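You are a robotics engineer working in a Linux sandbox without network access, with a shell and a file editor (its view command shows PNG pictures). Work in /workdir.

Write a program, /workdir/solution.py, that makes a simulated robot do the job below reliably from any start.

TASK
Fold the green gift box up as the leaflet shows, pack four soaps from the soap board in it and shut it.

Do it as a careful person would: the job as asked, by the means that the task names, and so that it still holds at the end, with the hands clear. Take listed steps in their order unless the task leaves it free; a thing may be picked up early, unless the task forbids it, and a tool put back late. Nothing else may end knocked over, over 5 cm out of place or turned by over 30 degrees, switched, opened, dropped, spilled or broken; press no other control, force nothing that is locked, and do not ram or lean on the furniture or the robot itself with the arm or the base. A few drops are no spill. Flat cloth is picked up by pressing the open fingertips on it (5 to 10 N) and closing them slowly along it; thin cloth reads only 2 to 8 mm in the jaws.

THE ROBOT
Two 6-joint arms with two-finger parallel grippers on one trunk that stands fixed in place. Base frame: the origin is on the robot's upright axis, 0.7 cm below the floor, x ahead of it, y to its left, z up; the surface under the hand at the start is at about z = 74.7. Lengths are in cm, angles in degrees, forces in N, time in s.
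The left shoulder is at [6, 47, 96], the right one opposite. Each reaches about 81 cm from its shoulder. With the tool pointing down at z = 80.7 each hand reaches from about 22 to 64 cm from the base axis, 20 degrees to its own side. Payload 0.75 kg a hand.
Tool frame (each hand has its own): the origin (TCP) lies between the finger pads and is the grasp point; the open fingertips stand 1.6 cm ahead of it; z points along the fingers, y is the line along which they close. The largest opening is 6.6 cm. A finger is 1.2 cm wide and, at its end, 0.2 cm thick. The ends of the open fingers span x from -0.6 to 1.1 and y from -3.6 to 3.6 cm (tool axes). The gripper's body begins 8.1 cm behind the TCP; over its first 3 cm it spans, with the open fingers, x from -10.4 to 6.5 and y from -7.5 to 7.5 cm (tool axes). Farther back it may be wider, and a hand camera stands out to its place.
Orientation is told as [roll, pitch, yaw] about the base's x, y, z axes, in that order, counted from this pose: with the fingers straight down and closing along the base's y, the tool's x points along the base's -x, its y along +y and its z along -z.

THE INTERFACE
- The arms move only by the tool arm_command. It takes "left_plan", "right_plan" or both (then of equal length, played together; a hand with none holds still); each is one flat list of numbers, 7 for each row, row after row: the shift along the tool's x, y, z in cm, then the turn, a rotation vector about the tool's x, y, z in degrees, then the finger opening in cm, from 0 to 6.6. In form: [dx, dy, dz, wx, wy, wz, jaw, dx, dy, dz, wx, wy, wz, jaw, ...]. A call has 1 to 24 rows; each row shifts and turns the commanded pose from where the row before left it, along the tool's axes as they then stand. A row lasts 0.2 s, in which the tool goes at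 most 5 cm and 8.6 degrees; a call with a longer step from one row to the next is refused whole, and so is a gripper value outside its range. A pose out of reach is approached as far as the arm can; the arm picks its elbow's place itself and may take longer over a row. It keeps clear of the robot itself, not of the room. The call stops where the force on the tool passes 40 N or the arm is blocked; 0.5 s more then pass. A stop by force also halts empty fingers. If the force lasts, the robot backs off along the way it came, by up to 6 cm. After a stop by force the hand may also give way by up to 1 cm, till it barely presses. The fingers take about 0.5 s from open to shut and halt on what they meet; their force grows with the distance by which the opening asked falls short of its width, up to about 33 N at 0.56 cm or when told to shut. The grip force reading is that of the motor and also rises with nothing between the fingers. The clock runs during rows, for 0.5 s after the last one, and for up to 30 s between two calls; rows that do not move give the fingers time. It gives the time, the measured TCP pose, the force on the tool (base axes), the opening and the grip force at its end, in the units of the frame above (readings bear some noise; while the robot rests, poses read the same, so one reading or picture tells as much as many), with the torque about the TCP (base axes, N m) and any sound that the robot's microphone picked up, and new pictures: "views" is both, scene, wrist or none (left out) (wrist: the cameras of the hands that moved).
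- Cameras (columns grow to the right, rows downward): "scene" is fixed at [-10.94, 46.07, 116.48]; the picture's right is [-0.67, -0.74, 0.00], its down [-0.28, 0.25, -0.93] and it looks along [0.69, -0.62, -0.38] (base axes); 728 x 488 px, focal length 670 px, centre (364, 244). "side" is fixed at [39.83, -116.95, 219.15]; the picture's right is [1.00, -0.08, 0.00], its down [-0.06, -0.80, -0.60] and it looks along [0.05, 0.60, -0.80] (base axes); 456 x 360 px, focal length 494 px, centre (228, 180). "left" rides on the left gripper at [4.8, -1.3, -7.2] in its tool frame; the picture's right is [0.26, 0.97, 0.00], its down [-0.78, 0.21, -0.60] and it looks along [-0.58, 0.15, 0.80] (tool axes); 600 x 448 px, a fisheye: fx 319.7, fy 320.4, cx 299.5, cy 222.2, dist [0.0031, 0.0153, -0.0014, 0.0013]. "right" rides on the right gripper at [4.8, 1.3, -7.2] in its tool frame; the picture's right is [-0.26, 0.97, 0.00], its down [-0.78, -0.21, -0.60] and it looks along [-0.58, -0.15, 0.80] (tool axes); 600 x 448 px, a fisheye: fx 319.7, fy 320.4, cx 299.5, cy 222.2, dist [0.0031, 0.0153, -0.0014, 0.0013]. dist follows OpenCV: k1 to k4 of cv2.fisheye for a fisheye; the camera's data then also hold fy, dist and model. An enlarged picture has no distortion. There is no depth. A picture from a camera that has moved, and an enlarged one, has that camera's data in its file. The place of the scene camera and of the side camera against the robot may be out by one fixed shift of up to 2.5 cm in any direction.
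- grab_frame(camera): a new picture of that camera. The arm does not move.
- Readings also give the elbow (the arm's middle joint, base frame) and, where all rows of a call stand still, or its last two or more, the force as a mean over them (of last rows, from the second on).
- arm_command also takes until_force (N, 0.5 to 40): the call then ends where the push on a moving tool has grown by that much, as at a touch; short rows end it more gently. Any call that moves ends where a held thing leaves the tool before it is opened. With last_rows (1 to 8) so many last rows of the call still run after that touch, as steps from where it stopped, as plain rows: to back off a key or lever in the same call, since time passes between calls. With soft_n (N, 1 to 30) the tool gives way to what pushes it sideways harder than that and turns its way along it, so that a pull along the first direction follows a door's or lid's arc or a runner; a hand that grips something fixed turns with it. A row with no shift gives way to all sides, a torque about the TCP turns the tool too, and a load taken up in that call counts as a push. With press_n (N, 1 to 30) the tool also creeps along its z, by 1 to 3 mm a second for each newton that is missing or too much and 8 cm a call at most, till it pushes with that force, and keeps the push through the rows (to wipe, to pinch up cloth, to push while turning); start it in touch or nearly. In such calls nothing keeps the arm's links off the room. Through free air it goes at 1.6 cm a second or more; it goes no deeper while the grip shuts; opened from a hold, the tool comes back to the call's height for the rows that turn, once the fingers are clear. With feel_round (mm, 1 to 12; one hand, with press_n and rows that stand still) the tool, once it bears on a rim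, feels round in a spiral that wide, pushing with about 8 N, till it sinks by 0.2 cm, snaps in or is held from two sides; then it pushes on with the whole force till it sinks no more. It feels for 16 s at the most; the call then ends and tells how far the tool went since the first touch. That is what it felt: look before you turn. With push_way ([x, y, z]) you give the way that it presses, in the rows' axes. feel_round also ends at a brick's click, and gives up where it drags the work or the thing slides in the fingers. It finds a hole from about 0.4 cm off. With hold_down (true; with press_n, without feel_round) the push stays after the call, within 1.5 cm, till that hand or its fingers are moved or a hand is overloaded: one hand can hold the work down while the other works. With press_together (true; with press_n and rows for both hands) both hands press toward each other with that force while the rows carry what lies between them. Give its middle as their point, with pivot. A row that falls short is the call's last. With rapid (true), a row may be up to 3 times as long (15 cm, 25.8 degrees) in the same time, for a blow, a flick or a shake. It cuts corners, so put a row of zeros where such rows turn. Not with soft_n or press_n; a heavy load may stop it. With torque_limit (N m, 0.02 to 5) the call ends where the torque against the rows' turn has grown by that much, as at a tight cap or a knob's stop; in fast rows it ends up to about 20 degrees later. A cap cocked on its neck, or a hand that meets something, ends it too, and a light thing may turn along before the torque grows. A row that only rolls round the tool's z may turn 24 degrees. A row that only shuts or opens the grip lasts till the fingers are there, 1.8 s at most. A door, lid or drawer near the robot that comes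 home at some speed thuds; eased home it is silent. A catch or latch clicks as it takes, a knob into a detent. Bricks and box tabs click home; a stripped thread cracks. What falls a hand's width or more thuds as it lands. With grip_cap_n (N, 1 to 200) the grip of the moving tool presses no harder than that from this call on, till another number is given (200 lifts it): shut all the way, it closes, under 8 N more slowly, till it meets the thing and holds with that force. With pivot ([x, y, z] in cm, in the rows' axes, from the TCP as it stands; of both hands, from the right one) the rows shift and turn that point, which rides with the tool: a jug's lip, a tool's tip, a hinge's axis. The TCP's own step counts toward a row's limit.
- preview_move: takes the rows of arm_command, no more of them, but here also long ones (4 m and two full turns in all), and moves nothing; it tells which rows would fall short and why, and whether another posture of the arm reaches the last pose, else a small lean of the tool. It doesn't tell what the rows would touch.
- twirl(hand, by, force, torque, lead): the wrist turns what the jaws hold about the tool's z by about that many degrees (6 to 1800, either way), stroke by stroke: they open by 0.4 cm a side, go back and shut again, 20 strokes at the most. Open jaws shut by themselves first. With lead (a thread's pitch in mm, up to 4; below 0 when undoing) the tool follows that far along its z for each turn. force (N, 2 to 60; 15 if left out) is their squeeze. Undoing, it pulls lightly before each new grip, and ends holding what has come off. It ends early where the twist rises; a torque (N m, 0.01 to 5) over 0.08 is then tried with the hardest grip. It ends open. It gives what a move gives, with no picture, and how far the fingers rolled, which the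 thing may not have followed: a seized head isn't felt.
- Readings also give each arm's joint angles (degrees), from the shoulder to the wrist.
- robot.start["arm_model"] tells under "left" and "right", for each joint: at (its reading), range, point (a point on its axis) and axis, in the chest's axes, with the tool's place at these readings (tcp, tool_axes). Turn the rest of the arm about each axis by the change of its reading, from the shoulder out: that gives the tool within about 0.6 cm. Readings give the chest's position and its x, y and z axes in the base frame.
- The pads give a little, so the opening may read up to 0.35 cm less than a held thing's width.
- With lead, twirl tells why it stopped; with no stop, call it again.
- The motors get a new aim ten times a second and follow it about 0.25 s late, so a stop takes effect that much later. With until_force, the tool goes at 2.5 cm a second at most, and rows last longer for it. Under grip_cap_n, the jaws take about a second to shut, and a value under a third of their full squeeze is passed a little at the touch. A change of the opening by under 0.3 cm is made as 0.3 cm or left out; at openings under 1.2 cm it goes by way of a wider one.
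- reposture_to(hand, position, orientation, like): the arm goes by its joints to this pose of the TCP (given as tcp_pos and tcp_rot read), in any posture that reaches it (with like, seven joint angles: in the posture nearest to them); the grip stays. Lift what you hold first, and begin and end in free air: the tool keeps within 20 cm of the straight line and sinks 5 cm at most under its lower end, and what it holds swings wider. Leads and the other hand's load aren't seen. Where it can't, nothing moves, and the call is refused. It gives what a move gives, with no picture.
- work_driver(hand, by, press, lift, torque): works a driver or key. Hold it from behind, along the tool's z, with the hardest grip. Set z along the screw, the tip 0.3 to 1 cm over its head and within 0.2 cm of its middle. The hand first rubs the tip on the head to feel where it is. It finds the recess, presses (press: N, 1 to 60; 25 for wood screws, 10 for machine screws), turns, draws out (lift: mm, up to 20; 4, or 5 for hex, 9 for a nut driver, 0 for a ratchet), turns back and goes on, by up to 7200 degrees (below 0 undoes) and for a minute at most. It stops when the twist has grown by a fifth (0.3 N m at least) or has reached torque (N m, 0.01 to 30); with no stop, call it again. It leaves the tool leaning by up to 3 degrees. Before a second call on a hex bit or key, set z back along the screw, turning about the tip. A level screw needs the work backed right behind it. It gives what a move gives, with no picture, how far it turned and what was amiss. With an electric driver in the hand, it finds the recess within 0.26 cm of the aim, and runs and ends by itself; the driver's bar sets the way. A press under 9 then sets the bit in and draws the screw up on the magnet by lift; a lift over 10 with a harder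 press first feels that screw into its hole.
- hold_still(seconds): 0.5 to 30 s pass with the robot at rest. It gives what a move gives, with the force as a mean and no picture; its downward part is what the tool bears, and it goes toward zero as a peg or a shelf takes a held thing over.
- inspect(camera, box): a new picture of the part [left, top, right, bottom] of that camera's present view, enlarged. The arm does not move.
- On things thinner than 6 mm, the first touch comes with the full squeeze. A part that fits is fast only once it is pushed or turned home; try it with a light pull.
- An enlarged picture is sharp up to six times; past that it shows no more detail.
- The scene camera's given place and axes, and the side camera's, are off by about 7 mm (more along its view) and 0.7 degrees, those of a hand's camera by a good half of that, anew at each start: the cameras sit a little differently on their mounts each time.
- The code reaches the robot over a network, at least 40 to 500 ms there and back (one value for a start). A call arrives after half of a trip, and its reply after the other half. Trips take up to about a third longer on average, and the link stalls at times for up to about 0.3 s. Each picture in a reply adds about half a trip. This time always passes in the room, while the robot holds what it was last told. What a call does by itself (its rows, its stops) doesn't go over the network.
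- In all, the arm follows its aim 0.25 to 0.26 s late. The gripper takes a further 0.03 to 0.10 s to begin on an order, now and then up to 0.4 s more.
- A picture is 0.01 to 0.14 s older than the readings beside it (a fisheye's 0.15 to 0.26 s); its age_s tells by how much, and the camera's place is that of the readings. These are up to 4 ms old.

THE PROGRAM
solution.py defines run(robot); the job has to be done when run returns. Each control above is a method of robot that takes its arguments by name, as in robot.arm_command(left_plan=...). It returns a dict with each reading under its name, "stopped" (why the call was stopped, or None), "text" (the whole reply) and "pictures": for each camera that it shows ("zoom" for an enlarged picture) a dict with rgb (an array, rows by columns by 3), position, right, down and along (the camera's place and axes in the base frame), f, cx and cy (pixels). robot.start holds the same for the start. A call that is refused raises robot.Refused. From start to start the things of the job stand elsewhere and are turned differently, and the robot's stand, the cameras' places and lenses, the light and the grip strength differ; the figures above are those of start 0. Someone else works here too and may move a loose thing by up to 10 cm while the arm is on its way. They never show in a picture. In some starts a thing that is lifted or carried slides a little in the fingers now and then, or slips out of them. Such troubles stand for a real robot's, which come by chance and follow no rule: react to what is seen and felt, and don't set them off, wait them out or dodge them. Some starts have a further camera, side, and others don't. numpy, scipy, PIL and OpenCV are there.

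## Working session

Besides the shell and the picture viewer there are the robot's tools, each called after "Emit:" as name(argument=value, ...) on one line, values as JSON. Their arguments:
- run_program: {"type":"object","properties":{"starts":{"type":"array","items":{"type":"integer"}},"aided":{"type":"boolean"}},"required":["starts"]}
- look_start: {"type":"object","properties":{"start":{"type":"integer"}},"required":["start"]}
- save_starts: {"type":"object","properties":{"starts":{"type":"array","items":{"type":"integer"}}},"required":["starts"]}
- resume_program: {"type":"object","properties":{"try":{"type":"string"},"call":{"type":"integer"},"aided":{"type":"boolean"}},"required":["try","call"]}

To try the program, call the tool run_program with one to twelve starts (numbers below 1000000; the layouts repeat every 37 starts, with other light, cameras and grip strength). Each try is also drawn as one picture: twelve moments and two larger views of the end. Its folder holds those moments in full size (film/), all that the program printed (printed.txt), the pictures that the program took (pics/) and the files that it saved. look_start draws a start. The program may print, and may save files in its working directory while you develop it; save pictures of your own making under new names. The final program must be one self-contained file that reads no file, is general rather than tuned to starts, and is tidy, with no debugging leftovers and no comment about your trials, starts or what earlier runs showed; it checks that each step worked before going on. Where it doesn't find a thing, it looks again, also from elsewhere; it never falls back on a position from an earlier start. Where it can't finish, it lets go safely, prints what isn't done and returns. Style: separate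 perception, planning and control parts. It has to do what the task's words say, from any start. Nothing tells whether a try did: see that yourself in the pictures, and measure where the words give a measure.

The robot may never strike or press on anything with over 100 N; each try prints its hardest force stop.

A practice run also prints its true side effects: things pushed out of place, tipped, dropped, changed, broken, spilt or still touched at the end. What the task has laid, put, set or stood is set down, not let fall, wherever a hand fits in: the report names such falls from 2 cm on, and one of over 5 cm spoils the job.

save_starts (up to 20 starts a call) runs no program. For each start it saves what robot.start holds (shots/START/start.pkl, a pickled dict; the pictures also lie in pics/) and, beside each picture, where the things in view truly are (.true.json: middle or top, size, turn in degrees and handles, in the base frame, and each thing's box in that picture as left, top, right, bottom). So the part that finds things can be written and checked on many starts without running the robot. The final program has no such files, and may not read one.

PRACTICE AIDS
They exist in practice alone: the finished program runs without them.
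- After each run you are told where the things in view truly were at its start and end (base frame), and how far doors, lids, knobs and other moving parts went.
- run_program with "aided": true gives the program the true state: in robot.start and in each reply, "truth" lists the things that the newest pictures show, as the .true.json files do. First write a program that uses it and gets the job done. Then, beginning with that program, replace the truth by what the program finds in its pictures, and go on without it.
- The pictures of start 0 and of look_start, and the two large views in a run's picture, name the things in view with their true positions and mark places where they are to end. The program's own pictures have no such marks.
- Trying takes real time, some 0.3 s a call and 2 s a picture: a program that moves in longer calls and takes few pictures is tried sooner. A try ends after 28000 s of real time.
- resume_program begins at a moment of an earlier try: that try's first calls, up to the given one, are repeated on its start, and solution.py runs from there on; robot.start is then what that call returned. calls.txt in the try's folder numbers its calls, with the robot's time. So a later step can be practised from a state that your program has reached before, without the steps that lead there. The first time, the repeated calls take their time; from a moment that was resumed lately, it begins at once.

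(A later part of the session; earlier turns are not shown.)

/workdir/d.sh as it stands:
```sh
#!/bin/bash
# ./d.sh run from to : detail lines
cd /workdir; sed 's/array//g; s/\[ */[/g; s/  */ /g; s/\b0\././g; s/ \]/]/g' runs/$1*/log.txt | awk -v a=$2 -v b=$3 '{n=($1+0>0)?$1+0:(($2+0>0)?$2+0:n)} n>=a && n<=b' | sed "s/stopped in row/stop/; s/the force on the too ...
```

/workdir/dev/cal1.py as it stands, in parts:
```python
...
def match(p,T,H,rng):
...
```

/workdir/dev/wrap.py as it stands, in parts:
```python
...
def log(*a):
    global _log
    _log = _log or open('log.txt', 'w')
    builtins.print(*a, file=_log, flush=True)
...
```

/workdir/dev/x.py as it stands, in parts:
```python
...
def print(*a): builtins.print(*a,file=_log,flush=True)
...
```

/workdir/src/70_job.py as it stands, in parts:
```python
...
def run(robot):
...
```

```bash
cd /workdir && ./d.sh 090_start46 499 600 130 | grep -v "^LOOK" | awk 'NR<32 || NR%3==0' | head -60; echo; ./d.sh 090_start49 455 510 130 | grep -v "^LOOK" | awk 'NR<14 || NR%3==0' | head -30
```

```text
 503 l at [-6.7 6.7 3.7] e [-.2 -. .7] F [-2 2 13] gap 5.23 /5.0 4.8 s-=83 in=96 to=10 fr=88 e-+=97 e++=89
 504 r at [-4.2 -4.9 11.4] e [-.1 -.1 .2] F [0 0 -5] gap .0 /.0 3.9 s-=84 in=118 to=11 fr=90 e-+=90 e++=90 B=[36.7 -23.5 -9.4]
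BEGIN 504 right squeeze_front {'u': 6.5, 'flip': 1, 'lean': 24}
 505 r at [6.4 7.3 11.7] e [-.1 -. .] F [-10 -8 -2] gap 5.27 /5.3 .0 in=119
 509 r at [6.5 7.3 6.3] e [. -. .1] F [2 2 1] gap 5.27 /5.3 .0 
 510 r at [6.6 6.6 3.3] e [.1 -.3 -.5] F [-1 0 6] gap 3.65 /3.6 1.7 s-=85 in=122 to=12 B=[36.7 -23.5 -9.2]
 511 l at [-6.7 10.6 9.4] e [-.2 .1 -.9] F [7 -9 -3] gap 5.69 /5.6 .1 in=123
BEGIN 511 left press_ridge {'u': -6, 'flip': 1, 'lean': 50, 'force': 22}
 512 l at [-6.2 9.6 11.5] e [-.2 .2 -.9] F [7 -6 -4] gap 3.59 /.0 .1 
 516 l at [-6.1 6.4 7.4] e [-.1 .1 -.] F [-6 8 3] gap .0 /.0 .0 in=124 to=11
 517 l at [-6.1 6.7 5.7] e [-.1 .4 -.1] F [10 -10 18] gap .0 /.0 .0 in=125 ba=-1 tilt=1
 518 l at [-6.1 6.7 5.7] e [-.1 .4 -.2] F [10 -12 22] gap .0 /.0 .1 B=[36.7 -23.5 -9.3]
 519 r at [6.5 7.7 2.8] e [. -. 1.5] F [-12 -10 24] gap 1.66 /1.1 31.9 s-=87 s+=87 to=38 B=[36.8 -23.3 -8.9]
 519 l at [-6. 6.5 5.5] e [-. .7 -.4] F [-2 1 19] gap .0 /.0 .1 
 520 l at [-6. 6.5 5.5] e [-. .7 -.4] F [9 -9 22] gap .0 /.0 .0 in=123 to=43 B=[36.8 -23.3 -8.6]
 521 l at [-6. 6.5 5.5] e [-. .7 -.4] F [9 -8 30] gap .0 /.0 .1 in=122 to=45 B=[36.8 -23.2 -8.6]
 522 l at [-6. 6.5 5.5] e [-. .7 -.4] F [4 -4 21] gap .0 /.0 .0 to=46 B=[36.9 -23.2 -8.4]
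 523 l at [-6. 6.5 5.5] e [-. .7 -.4] F [7 -7 26] gap .0 /.0 .0 s-=88 to=47
 524 r at [6.5 8.3 2.7] e [-. .5 1.4] F [-7 -1 24] gap 1.11 /.0 31.7 to=52 ba=-2 B=[36.9 -23.1 -8.2]
 526 r at [6.5 8.4 2.7] e [-.1 .6 1.5] F [-2 2 22] gap 1.09 /.0 13.8 s+=88 in=120 to=55 B=[36.9 -23.1 -8.1]
 528 r at [6.5 8.4 2.7] e [-.1 .7 1.4] F [-8 -3 20] gap 1.11 /.0 7.3 in=119 to=56 ba=-1 B=[37. -23. -7.9]
 530 r at [6.5 8.4 2.7] e [-.1 .7 1.4] F [-3 1 19] gap 1.2 /.0 4.9 in=117 to=57 ba=0 B=[37. -22.9 -8.1] tilt=0
 532 r at [6.3 8.4 2.5] e [-.2 .6 1.2] F [-6 -2 21] gap 1.55 /1.5 1.9 in=108 to=61 fr=89 B=[37. -22.9 -7.6]
 533 l at [-6. 6.6 5.3] e [-. .8 -.5] F [12 -11 27] gap .0 /.0 .0 
 534 r at [6.3 8.7 2.5] e [-.2 .9 1.2] F [-14 -4 17] gap .97 /.0 27.6 in=116 to=63 fr=90 ba=-1 B=[37. -22.9 -7.4] tilt=1
 536 r at [6.3 8.8 2.5] e [-.3 1. 1.2] F [-4 3 18] gap .97 /.0 14.6 to=64 B=[37.1 -22.8 -7.4]
 538 r at [6.2 8.8 2.5] e [-.3 1. 1.2] F [-1 6 19] gap 1.01 /.0 8.1 in=114 to=65 tilt=0
 540 r at [6.2 8.7 2.5] e [-.3 1. 1.2] F [-12 -3 17] gap 1.07 /.0 3.9 in=111 to=67 ba=0
 542 r at [6.1 8.7 2.4] e [-.4 .9 1.1] F [-4 2 22] gap 1.51 /1.5 2.0 in=99 to=72 fr=89 B=[37.1 -22.7 -7.4]
 543 l at [-6. 6.7 5.2] e [. .9 -.7] F [10 -12 31] gap .0 /.0 .0 in=97 to=74
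 544 r at [6.1 8.7 2.4] e [-.4 .9 1.1] F [0 6 20] gap 1.36 /.0 30.4 in=98 B=[37.1 -22.7 -7.1]
 548 r at [6.1 8.7 2.4] e [-.4 .9 1.1] F [-5 4 17] gap 1.36 /.0 6.7 in=100
 553 r at [6. 8.7 2.3] e [-.5 .9 1.] F [-5 4 16] gap 1.34 /.0 33.0 B=[37.1 -22.7 -7.2]
 559 r at [6. 8.7 2.3] e [-.5 .9 1.] F [-10 -1 16] gap 1.36 /.0 3.7 
 564 r at [5.9 8.8 2.2] e [-.6 1. .9] F [-11 -1 15] gap 1.3 /.0 14.1 in=102 B=[37.1 -22.6 -7.4]
 570 r at [5.9 8.7 2.1] e [-.7 .9 .8] F [-1 6 17] gap 1.7 /1.5 7.3 in=101 B=[37.2 -22.6 -6.9]
 575 r at [5.8 8.8 2.1] e [-.7 1. .8] F [-4 5 16] gap 1.28 /.0 7.3 
 580 l at [-6.2 11.3 8.2] e [-.2 .1 -.7] F [7 -7 -4] gap .0 /.0 .2 in=108 to=66 fr=90 B=[37.6 -23.2 -4.4]
BEGIN 585 right pin {'point': (-4, -4, 0), 'force': 22, 'lean': 5, 'heading': -100, 'spin': 90}
 588 r at [-3.9 -4.1 9.6] e [.1 -.1 .3] F [6 4 -2] gap .0 /.0 25.6 
 594 r at [-4.1 -4.3 .2] e [-.1 -.3 -.] F [3 1 22] gap .0 /.0 26.1 
 596 l at [-6.5 16.8 11.4] e [-. . -.1] F [-4 7 2] gap 4.49 /4.6 .1 

 459 l at [-6.8 7.3 2.] e [-.3 .5 -1.] F [-2 5 6] gap 4.96 /5.0 1.6 s-=86 s+=86 in=123 to=12 fr=90 e-+=90 e++=90 B=[36.8 -21.3 -1.
 460 r at [-3.8 -4.7 11.2] e [.2 .1 -.] F [-1 0 -5] gap .0 /.0 23.2 in=124 to=11 B=[36.7 -21.2 -1.1]
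BEGIN 460 right squeeze_front {'u': 6.5, 'flip': 1, 'lean': 24}
 461 r at [6.6 7.3 11.6] e [.1 -. -.1] F [-12 -8 -1] gap 5.3 /5.3 .1 in=126
 465 r at [6.7 7.4 6.3] e [.2 -. .1] F [1 2 2] gap 5.3 /5.3 .1 
 466 r at [6.5 6.6 2.8] e [. -.3 -1.] F [3 1 4] gap 3.63 /3.6 .9 in=128
 467 l at [-6.4 10.3 9.1] e [.1 . -1.1] F [4 -9 -4] gap 5.62 /5.6 .0 
BEGIN 467 left press_ridge {'u': -6, 'flip': 1, 'lean': 50, 'force': 22}
 468 l at [-6.1 9.6 11.4] e [-.1 .2 -1.1] F [6 -9 -2] gap .0 /.0 20.4 
 472 l at [-6.1 6.4 7.3] e [-.1 .1 -.2] F [-3 8 4] gap .0 /.0 20.8 
 473 l at [-6.2 6.6 5.8] e [-.2 .3 -.1] F [2 -5 19] gap .0 /.0 20.0 ba=-1 tilt=1
 474 r at [6.7 7.9 2.5] e [.1 -. 1.2] F [-12 -11 22] gap 1.82 /1.1 20.6 s-=87 s+=87 in=124 to=37 B=[37. -20.9 .3]
 474 l at [-6. 6.5 5.6] e [-. .7 -.3] F [-2 6 20] gap .0 /.0 20.5 
 476 l at [-6. 6.4 5.5] e [-. .7 -.4] F [2 -2 28] gap .0 /.0 20.0 in=122 to=46 B=[37.1 -20.8 .5]
 480 r at [6.7 8.5 2.5] e [.1 .6 1.2] F [-13 -7 19] gap 1.25 /.0 14.4 in=122 to=51 B=[37.2 -20.7 1.1]
 486 r at [6.5 8.5 2.2] e [-.1 .6 .9] F [-7 -3 18] gap 1.65 /1.5 10.3 s+=87 in=114 to=54 B=[37.3 -20.5 1.9]
 489 r at [6.5 8.9 2.3] e [-.2 1. 1.] F [-14 -4 16] gap .99 /.0 25.9 s+=88 in=119 to=60 ba=-2 tilt=2
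 495 r at [6.3 9. 2.3] e [-.3 1.1 1.] F [-9 -1 16] gap 1.06 /.0 4.5 in=112 to=67 ba=-1
 500 r at [6.2 9.1 2.3] e [-.4 1.2 1.] F [4 4 0] gap .91 /.0 15.6 ba=0 B=[37.2 -20.3 1.8]
506 !! ['heard: click, click']
 508 r at [6.4 8.2 9.4] e [-.1 .3 -.9] F [-1 0 -4] gap 6.59 /6.6 .0 e--=87 B=[38.4 -21. .6]
```

```bash
cd /workdir && cat > p.sh <<'E'
#!/bin/bash
# ./p.sh run..: pinch cycles of the first front lock: (gap at hard squeeze) top/sum after hard, after lightest, after opening
cd /workdir; python3 - "$@" <<'P'
import glob,re,sys
for d in [d for a in sys.argv[1:] for d in sorted(glob.glob('runs/%s*'%a),key=lambda d:int(d.split('start')[1]))]:
    A={};o='';on=0;k=0;last=''
    for l in open(d+'/log.txt'):
        if l.startswith('STEP 9'): break
        if l.startswith('BEGIN'): on='press_ridge' in l;k=0;o+=' ||'*on
        if on and 'click' in l: o+=' '+last+' CLICK'*l.count('click');last=''
        if re.match(r' +\d+ \w at',l):
            A.update({a:int(b) for a,b in re.findall(r' ([a-z+-]+)=(-?\d+)',l)})
            if on and ' r at' in l and 'to' in A:
                g,j=map(float,re.search(r'gap (\S+) /(\S+)',l).groups());t=f"{A['to']}/{A['to']+A['in']-180}"
                if j==0:
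                    if k==0: o+=f' ({g}){t}'
                    else: last=t
                    k+=1
                elif k and j<2: o+=f' {last} o{t}';k=0;last=''
    print(d[5:8],d[-2:],o)
P
E
chmod +x p.sh; ./p.sh 090 087 082 081 080 079 078 077 2>&1 | cut -c1-230
```

```text
090 37  || (0.84)58/-1 67/0 o70/-1 (0.84)71/0 80/0 CLICK CLICK  o80/-1
090 38 
090 41  || (1.67)33/-17 45/-11 o50/-12 (0.88)58/-1 61/-1 o68/-8 (1.19)71/-7 70/-5 o71/-5 (1.12)70/-5 70/-4 o70/-4 (1.02)70/-3 76/1 CLICK CLICK  o82/0
090 42  || (0.9)58/-1 62/-1 o67/-7 (1.05)70/-2 70/-1 o70/-1 (0.94)70/-1 75/0 CLICK CLICK  o80/-1
090 43  || (0.87)58/-1 62/-2 o65/-10 (0.84)70/0 75/0 CLICK CLICK  o81/-1
090 44  || (0.86)58/-1 62/-1 o69/-5 (0.82)70/0 73/0 o80/-1  CLICK CLICK (0.86)84/1 86/1 o89/0
090 46  || (1.11)52/-6 57/-6 o61/-11 (0.97)63/-1 67/-2 o72/-9 (1.36)74/-8 73/-7 o73/-8 (1.34)73/-8 72/-7 o73/-7 (1.32)72/-7 72/-6 o72/-7 (1.28)72/-6 71/-6 o72/-6 || (0.84)70/0 71/0 o75/-1  CLICK CLICK (0.84)81/0 81/0 o83/-1
090 49  || (1.31)48/-9 52/-8 o54/-12 (0.99)60/-1 67/-1 o70/-2 (0.89)71/0 74/0 CLICK CLICK  o81/-1
090 54  || (1.79)38/-17 44/-14 o45/-14 (1.5)46/-11 49/-11 o50/-8 (1.27)52/-8 62/-8 o68/-12 (1.46)72/-8 74/-8 o74/-9 (1.47)74/-8 74/-8 o74/-8 (1.48)74/-8 74/-8 o74/-8 || ||
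090 57  || (0.96)57/-1 61/-2 o63/-10 (0.87)68/0 69/-1 o77/-1  CLICK CLICK (0.84)83/0 84/0 o86/0
090 63  || (0.89)57/-1 60/-3 o60/-7 (0.84)64/0 64/-1 o68/-6 (0.86)70/0 73/0 o77/-1  CLICK CLICK (0.86)81/0 81/0 o83/-1
090 64  || (0.85)59/0 62/-1 o65/-7 (0.83)70/0 72/0 o76/-1  CLICK CLICK (0.85)83/0 84/1 o84/-1
087 15  || (0.87)58/-1 62/-1 o68/-7 (1.1)70/-3 70/-2 o70/-2 (0.95)70/-2 70/-1 o70/-1 (0.91)69/-2 72/0 o77/-1  CLICK CLICK (0.84)83/0 84/0 o86/0
087 25 
087 27  || (0.83)62/-1 63/-1 o70/-5 (0.83)70/0 72/1 o79/-1  CLICK CLICK (0.83)88/1 89/1 o89/1
087 28  || (1.73)42/-15 43/-15 o45/-13 (1.08)54/-5 61/-1 o68/-8 (1.38)74/-8 73/-8 o73/-8 (1.33)73/-8 73/-7 o73/-8 (1.31)73/-7 72/-7 o73/-7 (1.29)72/-7 72/-6 o72/-7 || (0.87)69/0 73/-1 CLICK CLICK  o80/-1
087 29  || (0.81)58/-1 63/-1 o67/-7 (0.83)70/0 75/1 CLICK CLICK  o81/-1
087 30  || (0.91)56/-2 61/-2 o63/-6 (0.84)65/-1 68/0 o70/-4 (0.84)70/0 71/0 o75/-1  CLICK CLICK (0.84)81/0 81/0 o82/-1
087 31  || (0.99)55/-3 60/-2 o61/-9 (0.86)67/0 67/-1 o69/-3 (0.84)70/0 71/0 o75/-1 (0.86)79/0 80/1 CLICK CLICK 80/0 o82/0
087 32  || (0.91)57/-1 62/-2 o69/-8 (0.86)70/0 74/0 CLICK CLICK  o81/-1
087 33  || (0.84)58/-1 62/-1 o67/-7 (0.84)70/0 73/0 CLICK CLICK  o80/-1
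087 34  || (0.83)59/0 64/-1 o68/-8 (0.83)70/0 72/0 CLICK CLICK  o80/-1
087 35  || (0.94)57/-1 64/0 o69/-4 (0.86)70/0 71/0 o76/-1  CLICK CLICK (0.86)83/0 85/1 o90/1
087 36  || (0.82)58/-1 64/-1 o70/-8 (0.83)70/0 75/0 CLICK CLICK  o82/-1
082 26  || (1.26)50/-7 55/-6 o57/-9 (0.87)60/0 62/-1 o67/-7 (0.99)70/-2 75/0 o80/-1  CLICK CLICK (0.87)82/0 83/1 o83/-1
081 11  || (1.22)49/-8 54/-7 o62/-12 (0.9)67/0 71/0 CLICK CLICK  o80/-1
081 14  || (1.17)51/-7 56/-6 o67/-6 (0.89)70/0 74/0 CLICK CLICK  o82/0
081 17  || (1.05)52/-5 60/-2 o62/-8 (0.84)65/0 66/0 o70/-5 (0.84)70/0 71/0 o76/-1  CLICK CLICK (0.86)81/0 81/0 o83/-1
081 19  || (0.84)58/-1 62/-1 o68/-9 (1.0)70/-2 77/0 CLICK CLICK  o80/-1
081 20  || (0.81)57/-1 60/0 o53/-8 (0.82)58/0 60/0 o52/-8 (0.81)58/0 60/0 o52/-7 (0.81)58/0 60/0 o52/-7 (0.81)58/0 60/0 o53/-6 (0.81)58/0 60/0 o52/-7
081 21  || (0.86)71/0 73/0 CLICK CLICK  o81/-1
081 22  || (0.96)54/-3 61/-2 o69/-9 (0.96)70/-2 72/0 CLICK CLICK  o81/-1
081 23  || (0.86)58/-1 62/-1 o62/-8 (0.83)70/0 76/1 CLICK CLICK  o80/-1
081 24  || (0.84)59/-1 70/0 CLICK CLICK  o81/-1
081 26 
080 t8  ||
079 t2  ||
Traceback (most recent call last):
  File "<stdin>", line 4, in <module>
FileNotFoundError: [Errno 2] No such file or directory: 'runs/078_start2/log.txt'
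```

```bash
cd /workdir && for a in "37 850 868" "37 925 950" "37 1005 1016" "41 874 886" "43 832 850" "44 958 970" "46 1010 1022" "64 880 893" "64 950 960"; do set -- $a; echo "== $a"; ./d.sh 090_start$1 $2 $3 150 | grep -v "^LOOK [0-9]" | sed "s/'//g" | tail -8; done
```

```text
== 37 850 868
 860 r at [1.6 15.2 8.4] e [. -.1 -.3] F [2 0 2] gap 4.56 /.0 10.4 B=[37.6 -6.3 17.7]
 861 r at [1.5 15.1 1.] e [-.1 -.2 -.3] F [1 0 2] gap 4.56 /.0 9.8 
 862 r at [1.5 15.1 .7] e [-.1 -.2 -.5] F [3 0 2] gap 5.26 /5.2 .1 
 863 r at [1.3 15.1 7.6] e [-.2 -.2 -1.1] F [0 -1 -4] gap 5.26 /5.2 .0 
RECOVER 863 <run_path>.Upset: the box is not as expected
 864 r at [-19.8 -35.3 29.5] e [-.2 .2 .2] F [7 -2 2] gap 6.46 /6.6 .1 B=[37.6 -6.3 18.]
 865 l at [-25.5 16.7 22.7] e [. -. .2] F [1 4 1] gap 6.41 /6.6 .1 B=[37.6 -6.3 17.6]
 867 l at [-2.6 19.8 27.7] e [-.1 .2 .] F [3 -7 0] gap 6.41 /6.6 .0 B=[37.6 -6.3 17.8]
== 37 925 950
 945 l at [7.8 19.4 1.5] e [-. -. -.] F [2 -2 4] gap 6.41 /6.6 .6 
 946 l at [7.7 19.4 1.4] e [-.1 -. -.1] F [-1 3 6] gap 5.14 /.0 9.3 
947 !! [stop 4 (left hand): the held thing left the tool
 947 l at [7.7 19.6 6.1] e [. . .] F [1 -1 0] gap 2.88 /.0 .1 
RECOVER 947 <run_path>.Upset: the soap has slipped out
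 948 l at [7.6 19.7 6.5] e [-.1 .1 -.5] F [-1 1 -4] gap 6.6 /6.6 .0 B=[37.7 -6.3 17.8]
 949 l at [9.5 19.7 15.1] e [-.2 .1 -.6] F [-1 0 -4] gap 6.6 /6.6 .1 
 950 l at [8.8 52.1 29.4] e [.1 .3 .1] F [6 -2 3] gap 6.6 /6.6 .1 B=[37.7 -6.3 18.]
== 37 1005 1016
CARRY 1010 left [38. 15. 76. 149.] [24. 16. 75. 120.] {flip: -1, lean: -12, skew: 22, cant: 11}
 1011 l at [9.1 20.4 9.7] e [-.1 .2 -.] F [-4 8 1] gap 6.6 /6.6 .0 B=[37.7 -6.3 17.9]
SOAP 1012 left [. -.1 . .] [.3 .1 -.1]
 1013 l at [7.7 19.9 4.] e [.1 .1 .1] F [2 -1 2] gap 6.6 /6.6 .0 
 1014 l at [7.7 19.8 1.9] e [-. . .4] F [2 3 9] gap 6.55 /6.6 .0 
 1015 l at [7.5 19.9 1.2] e [-.1 .1 -.3] F [1 0 3] gap .0 /.0 .1 
RECOVER 1015 <run_path>.Upset: the soap is not held as it should be
 1016 l at [7.3 20.2 1.3] e [-.2 .3 -.7] F [1 -2 -4] gap 1.49 /1.5 .1 
== 41 874 886
 880 r at [1.8 -27.8 31.4] e [-.1 . .3] F [0 0 -3] gap 6.53 /6.6 .1 
 881 l at [-9. 50.8 9.8] e [.2 .1 .2] F [2 0 3] gap 6.15 /6.0 .0 B=[35.2 -18.3 -13.8]
SOAP 882 left [-.2 -.1 . 1.] [.1 -. -.2]
 883 l at [-9.1 50.4 3.8] e [.1 -.1 .2] F [2 -1 3] gap 6.15 /6.0 .1 
 884 l at [-8.9 50.3 2.5] e [.3 -.1 1.4] F [-13 3 34] gap 5.88 /6.0 .0 
 885 l at [-8.1 49.8 2.5] e [1.1 -.7 1.4] F [0 -5 21] gap 2.45 /.0 11.9 
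RECOVER 885 <run_path>.Upset: the soap is not held as it should be
 886 l at [-7.9 49.7 3.1] e [.2 -. -.] F [-2 1 -5] gap 6.56 /6.6 .0 
== 43 832 850
 845 r at [-6. 29.8 1.2] e [-.2 -.1 -.3] F [1 0 2] gap 5.86 /6.0 .0 
 846 r at [-6. 29.7 1.] e [-.2 -.2 -.5] F [-6 -8 2] gap 4.35 /.0 10.0 
847 !! [stop 5 (right hand): the held thing left the tool
 847 r at [-5.9 29.8 7.9] e [. . .] F [2 4 0] gap 1.57 /.0 .0 
RECOVER 847 <run_path>.Upset: the soap has slipped out
 848 r at [-5.9 29.8 7.9] e [. -.1 -.5] F [2 5 -2] gap 6.58 /6.6 .0 
 849 r at [-6.1 27.1 16.] e [-.1 -. -.8] F [7 12 0] gap 6.58 /6.6 .0 
 850 r at [-12.9 -28.9 30.1] e [-.2 .1 .6] F [6 1 4] gap 6.58 /6.6 .2 
== 44 958 970
 964 r at [-16.2 -29.8 30.9] e [-. . .4] F [6 -1 2] gap 6.53 /6.6 .1 B=[40.3 -13.6 10.7]
 965 l at [15.7 24.3 9.8] e [. . .] F [-9 9 0] gap 6.14 /6.0 .0 B=[40.3 -13.6 10.9]
SOAP 966 left [. -.1 . -1.] [. .1 -.]
 967 l at [15.5 23. 3.8] e [. -. -.] F [-9 8 2] gap 6.14 /6.0 .1 
 968 l at [15.7 22.8 1.9] e [.2 -.2 .5] F [3 -2 5] gap 6.11 /6.0 .0 
 969 l at [15.4 22.9 1.2] e [-.1 -.1 -.2] F [-1 1 3] gap .0 /.0 15.2 
RECOVER 969 <run_path>.Upset: the soap is not held as it should be
 970 l at [15.1 23.1 1.1] e [-.2 .1 -.6] F [4 -2 -4] gap 1.52 /1.5 .1 
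== 46 1010 1022
 1016 r at [3.6 1.1 20.3] e [-. -. -.2] F [-5 -6 -1] gap 6.26 /6.2 .2 B=[34.6 -17.1 -10.3]
 1017 r at [-10.6 17.3 8.6] e [-.2 -. -.4] F [-3 -10 1] gap 5.96 /6.0 .0 
SOAP 1018 right [-.2 -.2 . .] [-. -. .]
 1019 r at [-10.8 17.1 2.8] e [-.2 -.1 -.2] F [0 2 3] gap 5.96 /6.0 .0 
 1020 r at [-10.6 17.6 1.8] e [-.1 .4 1.3] F [-1 -3 17] gap 5.88 /6.0 .0 
 1021 r at [-10.8 17.9 1.8] e [-.2 .8 1.4] F [-1 -2 15] gap .0 /.0 25.5 
RECOVER 1021 <run_path>.Upset: the soap is not held as it should be
 1022 r at [-10.8 17.8 1.8] e [-.1 -.1 -.6] F [2 4 -3] gap 1.49 /1.5 .0 
== 64 880 893
 887 l at [3.5 36. 15.5] e [. -.1 -.1] F [-5 5 0] gap 6.14 /6.1 .0 
 888 l at [1. 27.9 9.6] e [. -.2 -.1] F [-4 6 1] gap 6.14 /6.0 .0 B=[33.6 -11.1 -1.3]
SOAP 889 left [-.1 .1 . -.] [. -.1 -.]
 890 l at [2. 28.3 3.9] e [. -.2 .1] F [1 -3 2] gap 6.14 /6.0 .1 
 891 l at [2.4 28.1 2.8] e [.3 -.4 1.5] F [-7 6 23] gap 6.0 /6.0 .1 
 892 l at [2.3 28. 2.] e [.2 -.5 .6] F [-2 1 11] gap .0 /.0 4.3 
RECOVER 892 <run_path>.Upset: the soap is not held as it should be
 893 l at [2.1 28. 2.1] e [-.2 .1 -.4] F [-1 0 -5] gap 1.5 /1.5 .1 
== 64 950 960
 955 r at [-2.9 -34.6 30.8] e [.1 .1 .2] F [2 0 -5] gap 6.44 /6.6 .0 B=[33.6 -11.1 -1.4]
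SOAPS 957 [3. -12.8 .8 56.4][-1.3 -9.3 .7] [4.1 -3.5 . .2][. -.1 -.1] [-4.4 -3.2 -.2 .2][. -.1 -.3] [-1.6 35.7 .3 24.7][.1 .1 -.3] 7s
PREPARE 957
CARRY 957 right [36. -24. 75. 55.] [50. -20. 74. .] {flip: 1, lean: 12, skew: 20}
 958 r at [3.1 -11.6 9.5] e [-.2 -. -.4] F [1 0 3] gap 6.44 /6.6 .1 B=[33.6 -11.1 -1.2]
SOAP 959 right None None
RECOVER 959 <run_path>.Upset: a soap is not where it should be
 960 r at [-3.4 -34.7 30.9] e [-.3 .1 .3] F [6 1 2] gap 6.44 /6.6 .0 B=[33.6 -11.1 -1.4]
```

```bash
cd /workdir && cat src/37_soaps.py | tail -n +4; for s in 37 41 43 44 46 64; do echo == $s; grep -E "^(SOAPS|CARRY|RECOVER)" runs/090_start$s/log.txt | sed "s/'//g; s/\[ */[/g; s/  */ /g; s/\b0\././g; s/ \]/]/g; s/<run_path>.Upset: //; s/\. / /g" | cut -c1-170; done
```

```text
class Soap(namedtuple("Soap", "frame size")):
    """A soap as it lies; its frame is in the middle of its underside."""

    def placed(self, frame):
        return self._replace(frame=frame)

    def corners(self):
        return apply(self.frame, CUBE * self.size)


CUBE = np.array(list(product((-0.5, 0.5), (-0.5, 0.5), (0, 1))))
TOP_FACE = np.array(list(product(np.linspace(-0.42, 0.42, 9), np.linspace(-0.42, 0.42, 9), (1,))))
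TOP_NORMALS = np.repeat([EX, -EX, EY, -EY], 7, 0)
TOP_RIM = 0.95 * EZ + TOP_NORMALS / 2 + np.cross(EZ, TOP_NORMALS) * np.tile(np.linspace(-0.42, 0.42, 7), 4)[:, None]
SOAP_POSTURES = [(SOAP, 0.5), (SOAP, 2.3), (SOAP[[0, 2, 1]], 0.3)]


def shows_pink(view):
    image, wood = view.image, view.camera.wood
    red, blue = np.moveaxis(tint(image) - tint(wood), -1, 0)
    return (red > -0.02) & (blue > 0.1) & (red + blue > 0.2) & (image[..., 0] > 0.3 * wood[0])


def soap_votes(view):
    """1 where a view shows the pink or white of a wrapper, -1 where it shows something else and 0 in the dark.

    A label in the shade is as grey as the board; it is told by the pink round it.
    """
    image, wood, pink = view.image, view.camera.wood, shows_pink(view).astype(np.uint8)
    framed = np.zeros_like(pink)
    for outline in cv2.findContours(pink, cv2.RETR_EXTERNAL, cv2.CHAIN_APPROX_SIMPLE)[0]:
        cv2.fillConvexPoly(framed, cv2.convexHull(outline), 1)
    white = ((tint(image) - tint(wood))[..., 1] > 0.12 - 0.06 * framed) & (image[..., 0] > (0.92 - 0.42 * framed) * wood[0])
    soap = cv2.morphologyEx(pink | white | (view.rgb.min(-1) > 235), cv2.MORPH_CLOSE, np.ones((3, 3), np.uint8))
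    return np.where(soap, 1, np.where(is_dark(image), 0, -1)).astype(np.int8)


def soap_votes_beside(views, box):
    """Each view's votes for soap, without those for the standing card, which may hide it."""
    standing = [name for name, T in box.poses.items() if abs(T[2, 2]) < 0.9] + ["top"]
    return {view: np.maximum(soap_votes(view), silhouette(view, box, standing) - 1) for view in views}


def rim_contrast(views, frames, size, bands):
    """How much brighter the views are inside the rim of a soap's top than outside it, for each of its frames."""
    offsets = np.multiply.outer(np.outer([-1, 1], bands), TOP_NORMALS)
    points = apply_each(frames, (TOP_RIM * size + offsets).reshape(-1, 3)).reshape(len(frames), 2, -1, 3)
    inner, outer = np.moveaxis([view.colours(view.project(points))[..., 2] for view in views], 2, 0)
    return (np.clip(np.log((inner + 1) / (outer + 1)), -0.1, 0.4) * (np.minimum(inner, outer) > 0)).mean(2).sum(0)


def fit_soap(votes, soap):
    """The soap where the rim of its top stands out best, and how well; 0 if the top shows no wrapper.

    Its height stays as it is unless there are several views.
    """
    views = [view for view in votes if view.shows(view.project(soap.corners())).any()] or list(votes)
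    changes = np.array(list(product((0, -1, 1), repeat=4))) * [1, 1, 15, 0.7 * (len(views) > 1)]
    all_round = np.array(list(product((0, -1, 1), (0, -1, 1), range(-150, 150, 25), (0,))))
    for k, step in enumerate([0.6, *np.repeat([0.6, 0.3, 0.15, 0.07], 2)]):
        frames = soap.frame @ [flat_pose(*change) for change in step * (changes if k else all_round)]
        contrasts = rim_contrast(views, frames, soap.size, np.linspace(0.1, 0.4 + step, 3))
        soap = soap.placed(frames[contrasts.argmax()])
    top = apply(soap.frame, TOP_FACE * soap.size)
    wrapper, other = (carve(views, [votes[view] == kind for view in views], top).mean() for kind in (1, -1))
    return soap, contrasts.max() / (wrapper + other) if wrapper > 0.3 + 2 * other else 0.0


def find_soaps(views, room, box):
    """The four soaps, as far as the views show them. Pink tells them from other white things."""
    votes = soap_votes_beside(views, box)
    grid = np.moveaxis(np.indices((170, 280, 1)), 0, -1)[:, :, 0] / 2 + [8, -75, room.table + 2.3]
    wrapper, other = (carve(views, [vote == kind for vote in votes.values()], grid) for kind in (1, -1))
    pink = carve(views, map(shows_pink, views), grid)
    likely = (wrapper >= 1) & (wrapper >= 2 * other) & (room.support(grid) > 0) & (room.clearance(grid + 10 * EZ) > 1)
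    inside = np.array(list(product(range(-6, 7, 2), range(-3, 4, 2), (0,))))
    around = np.array([*product(range(-6, 7, 2), (-6, 6), (0,)), *product((-8, 8), range(-4, 5, 2), (0,))])
    field, found = np.stack([np.where(likely, 1.0, -1.0), np.where(likely, -1.0, 1.0)], -1), []
    for _ in range(8):
        cell, yaw, score = best_match(field, 12, np.vstack([inside, around]), [0] * len(inside) + [1] * len(around), range(0, 180, 10))
        if score < 0.25:
            break
        place = grid[tuple(cell + 12)]
        near = length(grid - place) < 3.5
        field[near, 0] = -3
        fits = [fit_soap(votes, Soap(flat_pose(*place[:2], yaw, room.table + level), size)) for size, level in SOAP_POSTURES]
        soap, evidence = max(fits, key=lambda fit: fit[1])
        fresh = all(separation(soap.frame, known.frame)[0] > 1.8 for _, known in found)
        if evidence > 0.2 and fresh and pink[near].sum() > 0.03 * wrapper[near].sum():
            found.append((evidence, soap.placed(shift(z=max(0, room.table - soap.frame[2, 3])) @ soap.frame)))
    return [soap for _, soap in sorted(found, key=lambda entry: -entry[0])[:4]]


def with_soap(heights, soap):
    """The heights, cut down to a soap's own round the place where it lies."""
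    near = length(np.moveaxis(np.indices(heights.shape), 0, -1) + MAP_CORNER[:2] - soap.frame[:2, 3]) < 9
    return np.where(near, np.minimum(heights, 3), heights)


== 37
SOAPS 26 [-9.3 34.6 .7 117.3] [3.9 42.1 .7 116.2] [-3.2 39 .7 120.7] [10 46.6 .8 121.6] 5s
SOAPS 73 [-9.2 34.5 .6 117.2] [-3.1 39 .6 120.5] [4 42.1 .6 116.1] [10.1 46.5 .7 121.6] 13s
SOAPS 849 [8.2 19.5 .3 117.5][.4 .1 -.3] [21.8 26.4 .5 118.4][.5  -.2] [15.4 22.3 .2 113.][-4.3 -5.9 -.4] [1.7 15.5 .4 114.1][.3 .1 -.2] 7s
CARRY 849 right [34 9 75 132.] [56 -36 75 90.] {flip: -1, lean: -24, skew: -20}
RECOVER 863 the box is not as expected
SOAPS 925 [1.4 15.2 .6 102.1][.3 .1 -.] [8 19.5 .6 117.8][.4 - -.] [15.3 22.3 .3 113.3][.5  -.3] [21.7 26.4 .3 118.6][.7 - -.3] 6s
CARRY 925 right [34 9 76 120.] [42 -8 75 18.] {flip: 1, lean: -36}
CARRY 940 left [39 15 76 136.] [24 16 75 120.] {flip: -1, lean: -12, skew: 22, cant: 11}
RECOVER 947 the soap has slipped out
SOAPS 1010 [4 -3.1 .2 .2][ .1 .1] [7.6 19.8 .6 131.4][.2 - -.1] [15.1 22.2 .5 113.1][.2  -.1] [21.5 26.3 .6 118.5][.4 - -.] 6s
CARRY 1010 left [38 15 76 149.] [24 16 75 120.] {flip: -1, lean: -12, skew: 22, cant: 11}
RECOVER 1015 the soap is not held as it should be
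SOAPS 1081 [4 -3.1 .2 -.][.1 .1 .1] [15.1 22.2 .6 113.2][.3 .1 -.1] [3.4 16.3 .6 132.][.3 .2 -.1] [21.5 26.3 .6 118.7][.4  -.] 7s
CARRY 1081 right [36 10 76 150.] [58 -36 75 120.] {flip: -1, lean: -24, skew: -22, cant: -11}
RECOVER 1087 the soap has slipped out
SOAPS 1152 [4.1 -3.1 .2 .2][.1  .1] [2.9 16.2 .5 121.3][.2 .1 -.1] [15.2 22.2 .4 114.2][.4  -.2] [21.7 26.3 .4 118.7][.5 -.1 -.2] 7s
CARRY 1152 right [35 10 76 139.] [58 -36 75 120.] {flip: -1, lean: -24, skew: -22, cant: -11}
RECOVER 1158 the soap has slipped out
== 41
SOAPS 26 [-6.6 40.2 .7 34.9] [-2.4 33.8 .7 40.3] [-11.9 45.7 .7 40.4] [3 28.4 .7 37.] 6s
SOAPS 76 [-2.3 33.8 .7 40.] [-6.5 40.2 .7 34.9] [-11.9 45.7 .7 40.3] [3 28.4 .7 36.] 14s
SOAPS 802 [.1 21.5 .4 45.4][.2 .2 -.3] [-6.2 26 .5 48.7][.1 .2 -.2] [-11.3 31.6 .5 44.4][.2 .2 -.2] [-17.5 36.1 .5 49.9][.2 .2 -.2] 7s
CARRY 815 left [47 20 74 32.] [28  73 -180.] {flip: -1, lean: 0}
CARRY 832 right [28  73 -180.] [38 -23 73 -14.] {flip: -1, lean: 0}
CARRY 848 left [42 26 74 35.] [28  73 .] {flip: 1, lean: 0}
CARRY 864 right [28  73 .] [30 -21 73 -14.] {flip: 1, lean: 0}
CARRY 879 left [38 33 74 31.] [28  73 -180.] {flip: -1, lean: 0}
RECOVER 885 the soap is not held as it should be
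SOAPS 950 [3.9 -3.3 .1 -178.1][ .1 -.1] [-3.9 -3.3 .1 -178.1][ .1 -.] [-15.3 55 .6 50.9][.1 .1 -.1] [-7.3 48.3 .6 41.3][.1  -.1] 7s
CARRY 950 left [39 30 74 27.] [28  73 .] {flip: 1, lean: 0}
CARRY 964 right [28  73 .] [39 -17 73 -14.] {flip: 1, lean: 0}
CARRY 979 left [33 38 74 37.] [28  73 .] {flip: 1, lean: 0}
CARRY 994 right [28  73 .] [31 -15 73 -14.] {flip: 1, lean: 0}
SOAPS 1048 [-3.7 2.3 .2 179.6][ .1 .] [4.2 2.4 .2 -179.4][-.1 .1 .] [3.8 -3.5  -179.2][-.1  -.1] [-4 -3.5  -179.2][ .1 -.1] 6s
== 43
SOAPS 26 [17.3 37 .6 70.8] [10.5 40.4 .6 66.3] [24.6 35.1 .6 67.5] [3.2 42.2 .6 73.] 6s
SOAPS 74 [10.6 40.5 .5 67.8] [3.2 42.3 .5 72.6] [17.5 37 .4 70.] [24.8 35.2 .6 67.8] 13s
SOAPS 795 [2.7 18.1 .5 82.6][-.1 .3 -.2] [-5 17.7 .6 88.1][-.2 .1 -.] [10.1 16.6 .6 86.][-.1 .2 -.1] [17.8 16.9 .6 84.8][-.2 .2 -.1] 7s
CARRY 809 left [36 15 75 90.] [28 2 75 .] {flip: 1, lean: 0}
CARRY 824 right [28 2 75 .] [43 -18 75 8.] {flip: -1, lean: 0}
CARRY 840 right [28 13 76 96.] [35 -19 75 -172.] {flip: -1, lean: -24}
RECOVER 847 the soap has slipped out
SOAPS 909 [4.2 -3.5 .2 .9][-.1 .1 .] [-6.9 29.5 .6 89.9][-.1 - -.1] [8.5 28.9 .4 87.6][- .1 -.3] [16.1 29.2 .4 84.3][-.1 .1 -.3] 7s
CARRY 909 left [43 14 75 94.] [28  75 .] {flip: 1, lean: 0}
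CARRY 924 right [28  75 .] [35 -19 75 7.] {flip: 1, lean: 0}
CARRY 939 right [28 13 75 97.] [42 -13 75 7.] {flip: 1, lean: -24}
CARRY 954 left [51 15 75 91.] [28  75 .] {flip: 1, lean: 0}
RECOVER 961 the soap has slipped out
SOAPS 1019 [4.4 2.3 .2 -1.1][ - .] [-3.8 -3.4 .1 -1.1][- .1 -.] [4.2 -3.5 .1 1.2][-  -.] [15.9 29.4 .4 84.3][ - -.3] 6s
CARRY 1019 left [51 15 75 91.] [28  75 .] {flip: 1, lean: 0}
CARRY 1033 right [28  75 .] [34 -14 75 7.] {flip: -1, lean: 0}
SOAPS 1087 [4.3 2.3 .1 .2][-.1 -.1 -.] [-3.8 2.1 .1 -.9][- -.1 -.] [-3.9 -3.4 .1 .1][ - -.] [4.1 -3.5 .1 .2][-.1 -.1 -.1] 6s
== 44
SOAPS 26 [10.9 29.3 .7 91.] [-12 29 .6 87.6] [3.2 28.7 .7 86.4] [-4.3 29.7 .6 89.8] 6s
SOAPS 75 [-11.9 28.9 .6 86.8] [-4.3 29.6 .6 89.8] [3.2 28.7 .7 86.3] [10.8 29.3 .7 91.] 15s
SOAPS 885 [3.5 16.6 .6 78.1][  -.] [18.4 14.1 .7 77.5][- .1 -.] [11.1 16.1 .6 80.9][.1  -.1] [26 13.5 .6 83.2][-.1 .1 -.] 7s
CARRY 897 left [36 11 74 89.] [32  74 90.] {flip: 1, lean: 0}
CARRY 912 right [32  74 90.] [45 -16 74 11.] {flip: -1, lean: 0}
CARRY 930 left [44 12 74 92.] [32  74 90.] {flip: 1, lean: 0}
CARRY 947 right [32  74 90.] [37 -18 74 11.] {flip: 1, lean: 0}
CARRY 963 left [51 12 74 89.] [34  74 90.] {flip: 1, lean: 12}
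RECOVER 969 the soap is not held as it should be
SOAPS 1033 [-3.9 -3.3 .1 -.5][-  -.1] [4.3 -3.3 - .5][-.1  -.2] [10.7 25.9 .6 74.5][ .1 -.1] [23.2 22.2 .6 82.4][-.1 .1 -.1] 7s
CARRY 1033 left [46 14 74 85.] [32  74 90.] {flip: 1, lean: 0}
CARRY 1047 right [32  74 90.] [44 -10 74 11.] {flip: -1, lean: 0}
CARRY 1065 left [59 13 74 93.] [32  74 90.] {flip: 1, lean: 36}
CARRY 1081 right [32  74 90.] [36 -12 74 10.] {flip: 1, lean: 0}
== 46
SOAPS 26 [-11.4 40 .6 59.5] [-18.4 43.2 .7 57.] [-5.3 35.5 .6 56.3] [1.7 32.3 .7 60.] 6s
SOAPS 74 [-5.3 35.4 .6 55.8] [1.6 32.3 .6 61.3] [-18.4 43.2 .7 56.8] [-11.4 40 .6 59.6] 14s
SOAPS 920 [11.6 18.8 .6 33.4][.3 -.1 -.] [2.4 31 .6 34.4][.3  -.] [16.7 13.2 .6 38.9][.1 -.1 -.] [7.6 25.4 .6 37.9][.3 - -.] 7s
CARRY 933 left [55 6 75 30.] [28  74 -120.] {flip: -1, lean: -36, skew: -20}
CARRY 950 right [28  74 -120.] [39 -21 75 -9.] {flip: -1, lean: 0}
CARRY 966 left [51 12 75 24.] [28 2 74 .] {flip: -1, lean: 0}
CARRY 983 right [28 2 74 .] [31 -19 75 -9.] {flip: 1, lean: 0}
CARRY 999 left [48 19 75 29.] [28 2 74 .] {flip: 1, lean: 0}
CARRY 1014 right [28 2 74 .] [40 -15 75 -10.] {flip: -1, lean: 0}
RECOVER 1021 the soap is not held as it should be
SOAPS 1086 [4.1 -3.4 - 179.][.1 - -.1] [-3.6 -3.2 .1 -180.][.2  .] [.9 43.5 .6 35.5][.3 .1 -.] [-7.8 20.9 -.2 11.1][.2  .] 7s
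CARRY 1086 right [31 5 74 1.] [40 -15 75 -10.] {flip: 1, lean: -12}
== 64
SOAPS 26 [2.8 28.6 .6 13.4] [-.1 35.7 .7 16.7] [-1.4 43.1 .7 12.2] [-4.1 50.1 .7 19.] 5s
SOAPS 74 [.1 35.7 .7 16.7] [2.9 28.6 .6 13.4] [-1.2 43.3 .7 12.2] [-4.1 50.4 .8 17.7] 14s
SOAPS 839 [7.9 14.1 .6 19.8][ -.1 -.] [2.3 28.2 .6 18.6][.1 -.2 -.] [4.3 20.9 .5 23.1][.1 - -.1] [-1.3 34.9 .6 24.3][.2 -.1 -.] 7s
CARRY 839 right [42 3 74 19.] [38 -14 74 -1.] {flip: 1, lean: -24}
CARRY 853 left [38 10 74 22.] [28 4 74 -120.] {flip: -1, lean: -12}
CARRY 870 right [28 4 74 -120.] [30 -14 74 179.] {flip: -1, lean: 0}
CARRY 885 left [36 17 74 18.] [28 4 74 -120.] {flip: -1, lean: -12}
RECOVER 892 the soap is not held as it should be
SOAPS 957 [3 -12.8 .8 56.4][-1.3 -9.3 .7] [4.1 -3.5  .2][ -.1 -.1] [-4.4 -3.2 -.2 .2][ -.1 -.3] [-1.6 35.7 .3 24.7][.1 .1 -.3] 7s
CARRY 957 right [36 -24 75 55.] [50 -20 74 .] {flip: 1, lean: 12, skew: 20}
RECOVER 959 a soap is not where it should be
```

```bash
cd /workdir && grep -n "def carries" -A48 src/47_planner.py
```

```text
188:    def carries(self, soap, slot, box, others, vacated):
189-        """The carries that take a soap to its slot: one by the right hand, if need be after one that brings it nearer."""
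190-        things = np.vstack([box.surface(1.2), *[other.corners() for other in others]])
191-        places, spots = either_way(box.frame @ shift(*slot, CARD / 2)), [soap.frame] + self.relay_spots(box, others, vacated)
192-        setting, choices = self.grasps("right", soap, places, things)
193-        margins = 2.0 * (np.arange(len(spots)) > 0)
194-        packing = np.minimum(self.grasps("right", soap, spots, things, margins)[0][:, None], setting).reshape(len(spots), -1)
195-
196-        def pack_from(k):
197-            place, choice = divmod(packing[k].argmax(), len(choices))
198-            return Carry("right", places[place], choices[choice])
199-
200-        options = [(0, []), (2 * packing[0].max(), [pack_from(0)])]
201-        for more, hand in product(({}, {"skew": [-20, 20]}, {"skew": [-22, 22], "cant": [-11, 11]}), ("left", "right")):
202-            fetching, fetches = self.grasps(hand, soap, spots, things, margins, True, **more)
203-            fetching = np.minimum(fetching, fetching[0]).clip(0)
204-            values = np.minimum(fetching.max(1), packing.max(1)) + 0.1 * fetching.max(1) * packing.max(1)
205-            k = values.argmax()
206-            options.append((values[k], [Carry(hand, spots[k], fetches[fetching[k].argmax()]), pack_from(k)]))
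207-            if values[k] > 0.5:
208-                break
209-        return max(options, key=lambda option: option[0])[1]
210-
211-    def route(self, hand, start, goal, things):
212-        """Waypoints through free air from one waypoint to another, clear of the room and of these points."""
213-        kin, jaw = self.kins[hand], max(start.jaw, goal.jaw)
214-
215-        def room_at(poses):
216-            near = min(hand_distance(T, opening, things) for T in poses for opening in {start.jaw, goal.jaw})
217-            return min(near - 0.5, self.room.spare(kin, np.array(poses), jaw).min() + 1)
218-
219-        def above(T, height):
220-            q = kin.solve(shift(z=max(0, self.room.table + height - T[2, 3])) @ T)
221-            return np.maximum(q, [-360, -360, min(kin.crook + 22, kin.solve(T)[2]), -360, -360, -360])
222-
223-        wanted, routes = min(2.5, room_at([start.pose, goal.pose]) - 0.3), []
224-        for height in (0, 12, 17, 23, 30, 36):
225-            a, b = above(start.pose, height), above(goal.pose, height)
226-            shares = np.linspace(0, 1, int(max(np.abs(b - a).max() / 7, separation(start.pose, goal.pose)[0] / 3)) + 2)
227-            poses = [kin.forward(above(kin.forward(a + (b - a) * t), height)) for t in shares]
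228-            climbs = [blend(A, B, t) for A, B in ((start.pose, poses[0]), (goal.pose, poses[-1])) for t in (0.3, 0.6)]
229-            ways = [Way(T, start.jaw + (goal.jaw - start.jaw) * t) for T, t in zip(poses, shares)]
230-            routes.append((room_at(poses + climbs), ways + [goal]))
231-            if routes[-1][0] >= wanted:
232-                break
233-        return max(routes, key=lambda entry: entry[0])[1]
234-
235-    def vantages(self, hand, mount, things, targets, distances, height, count, steepness=0.5):
236-        """Poses, as unlike as may be, from which a hand's camera looks at one of the targets."""
```

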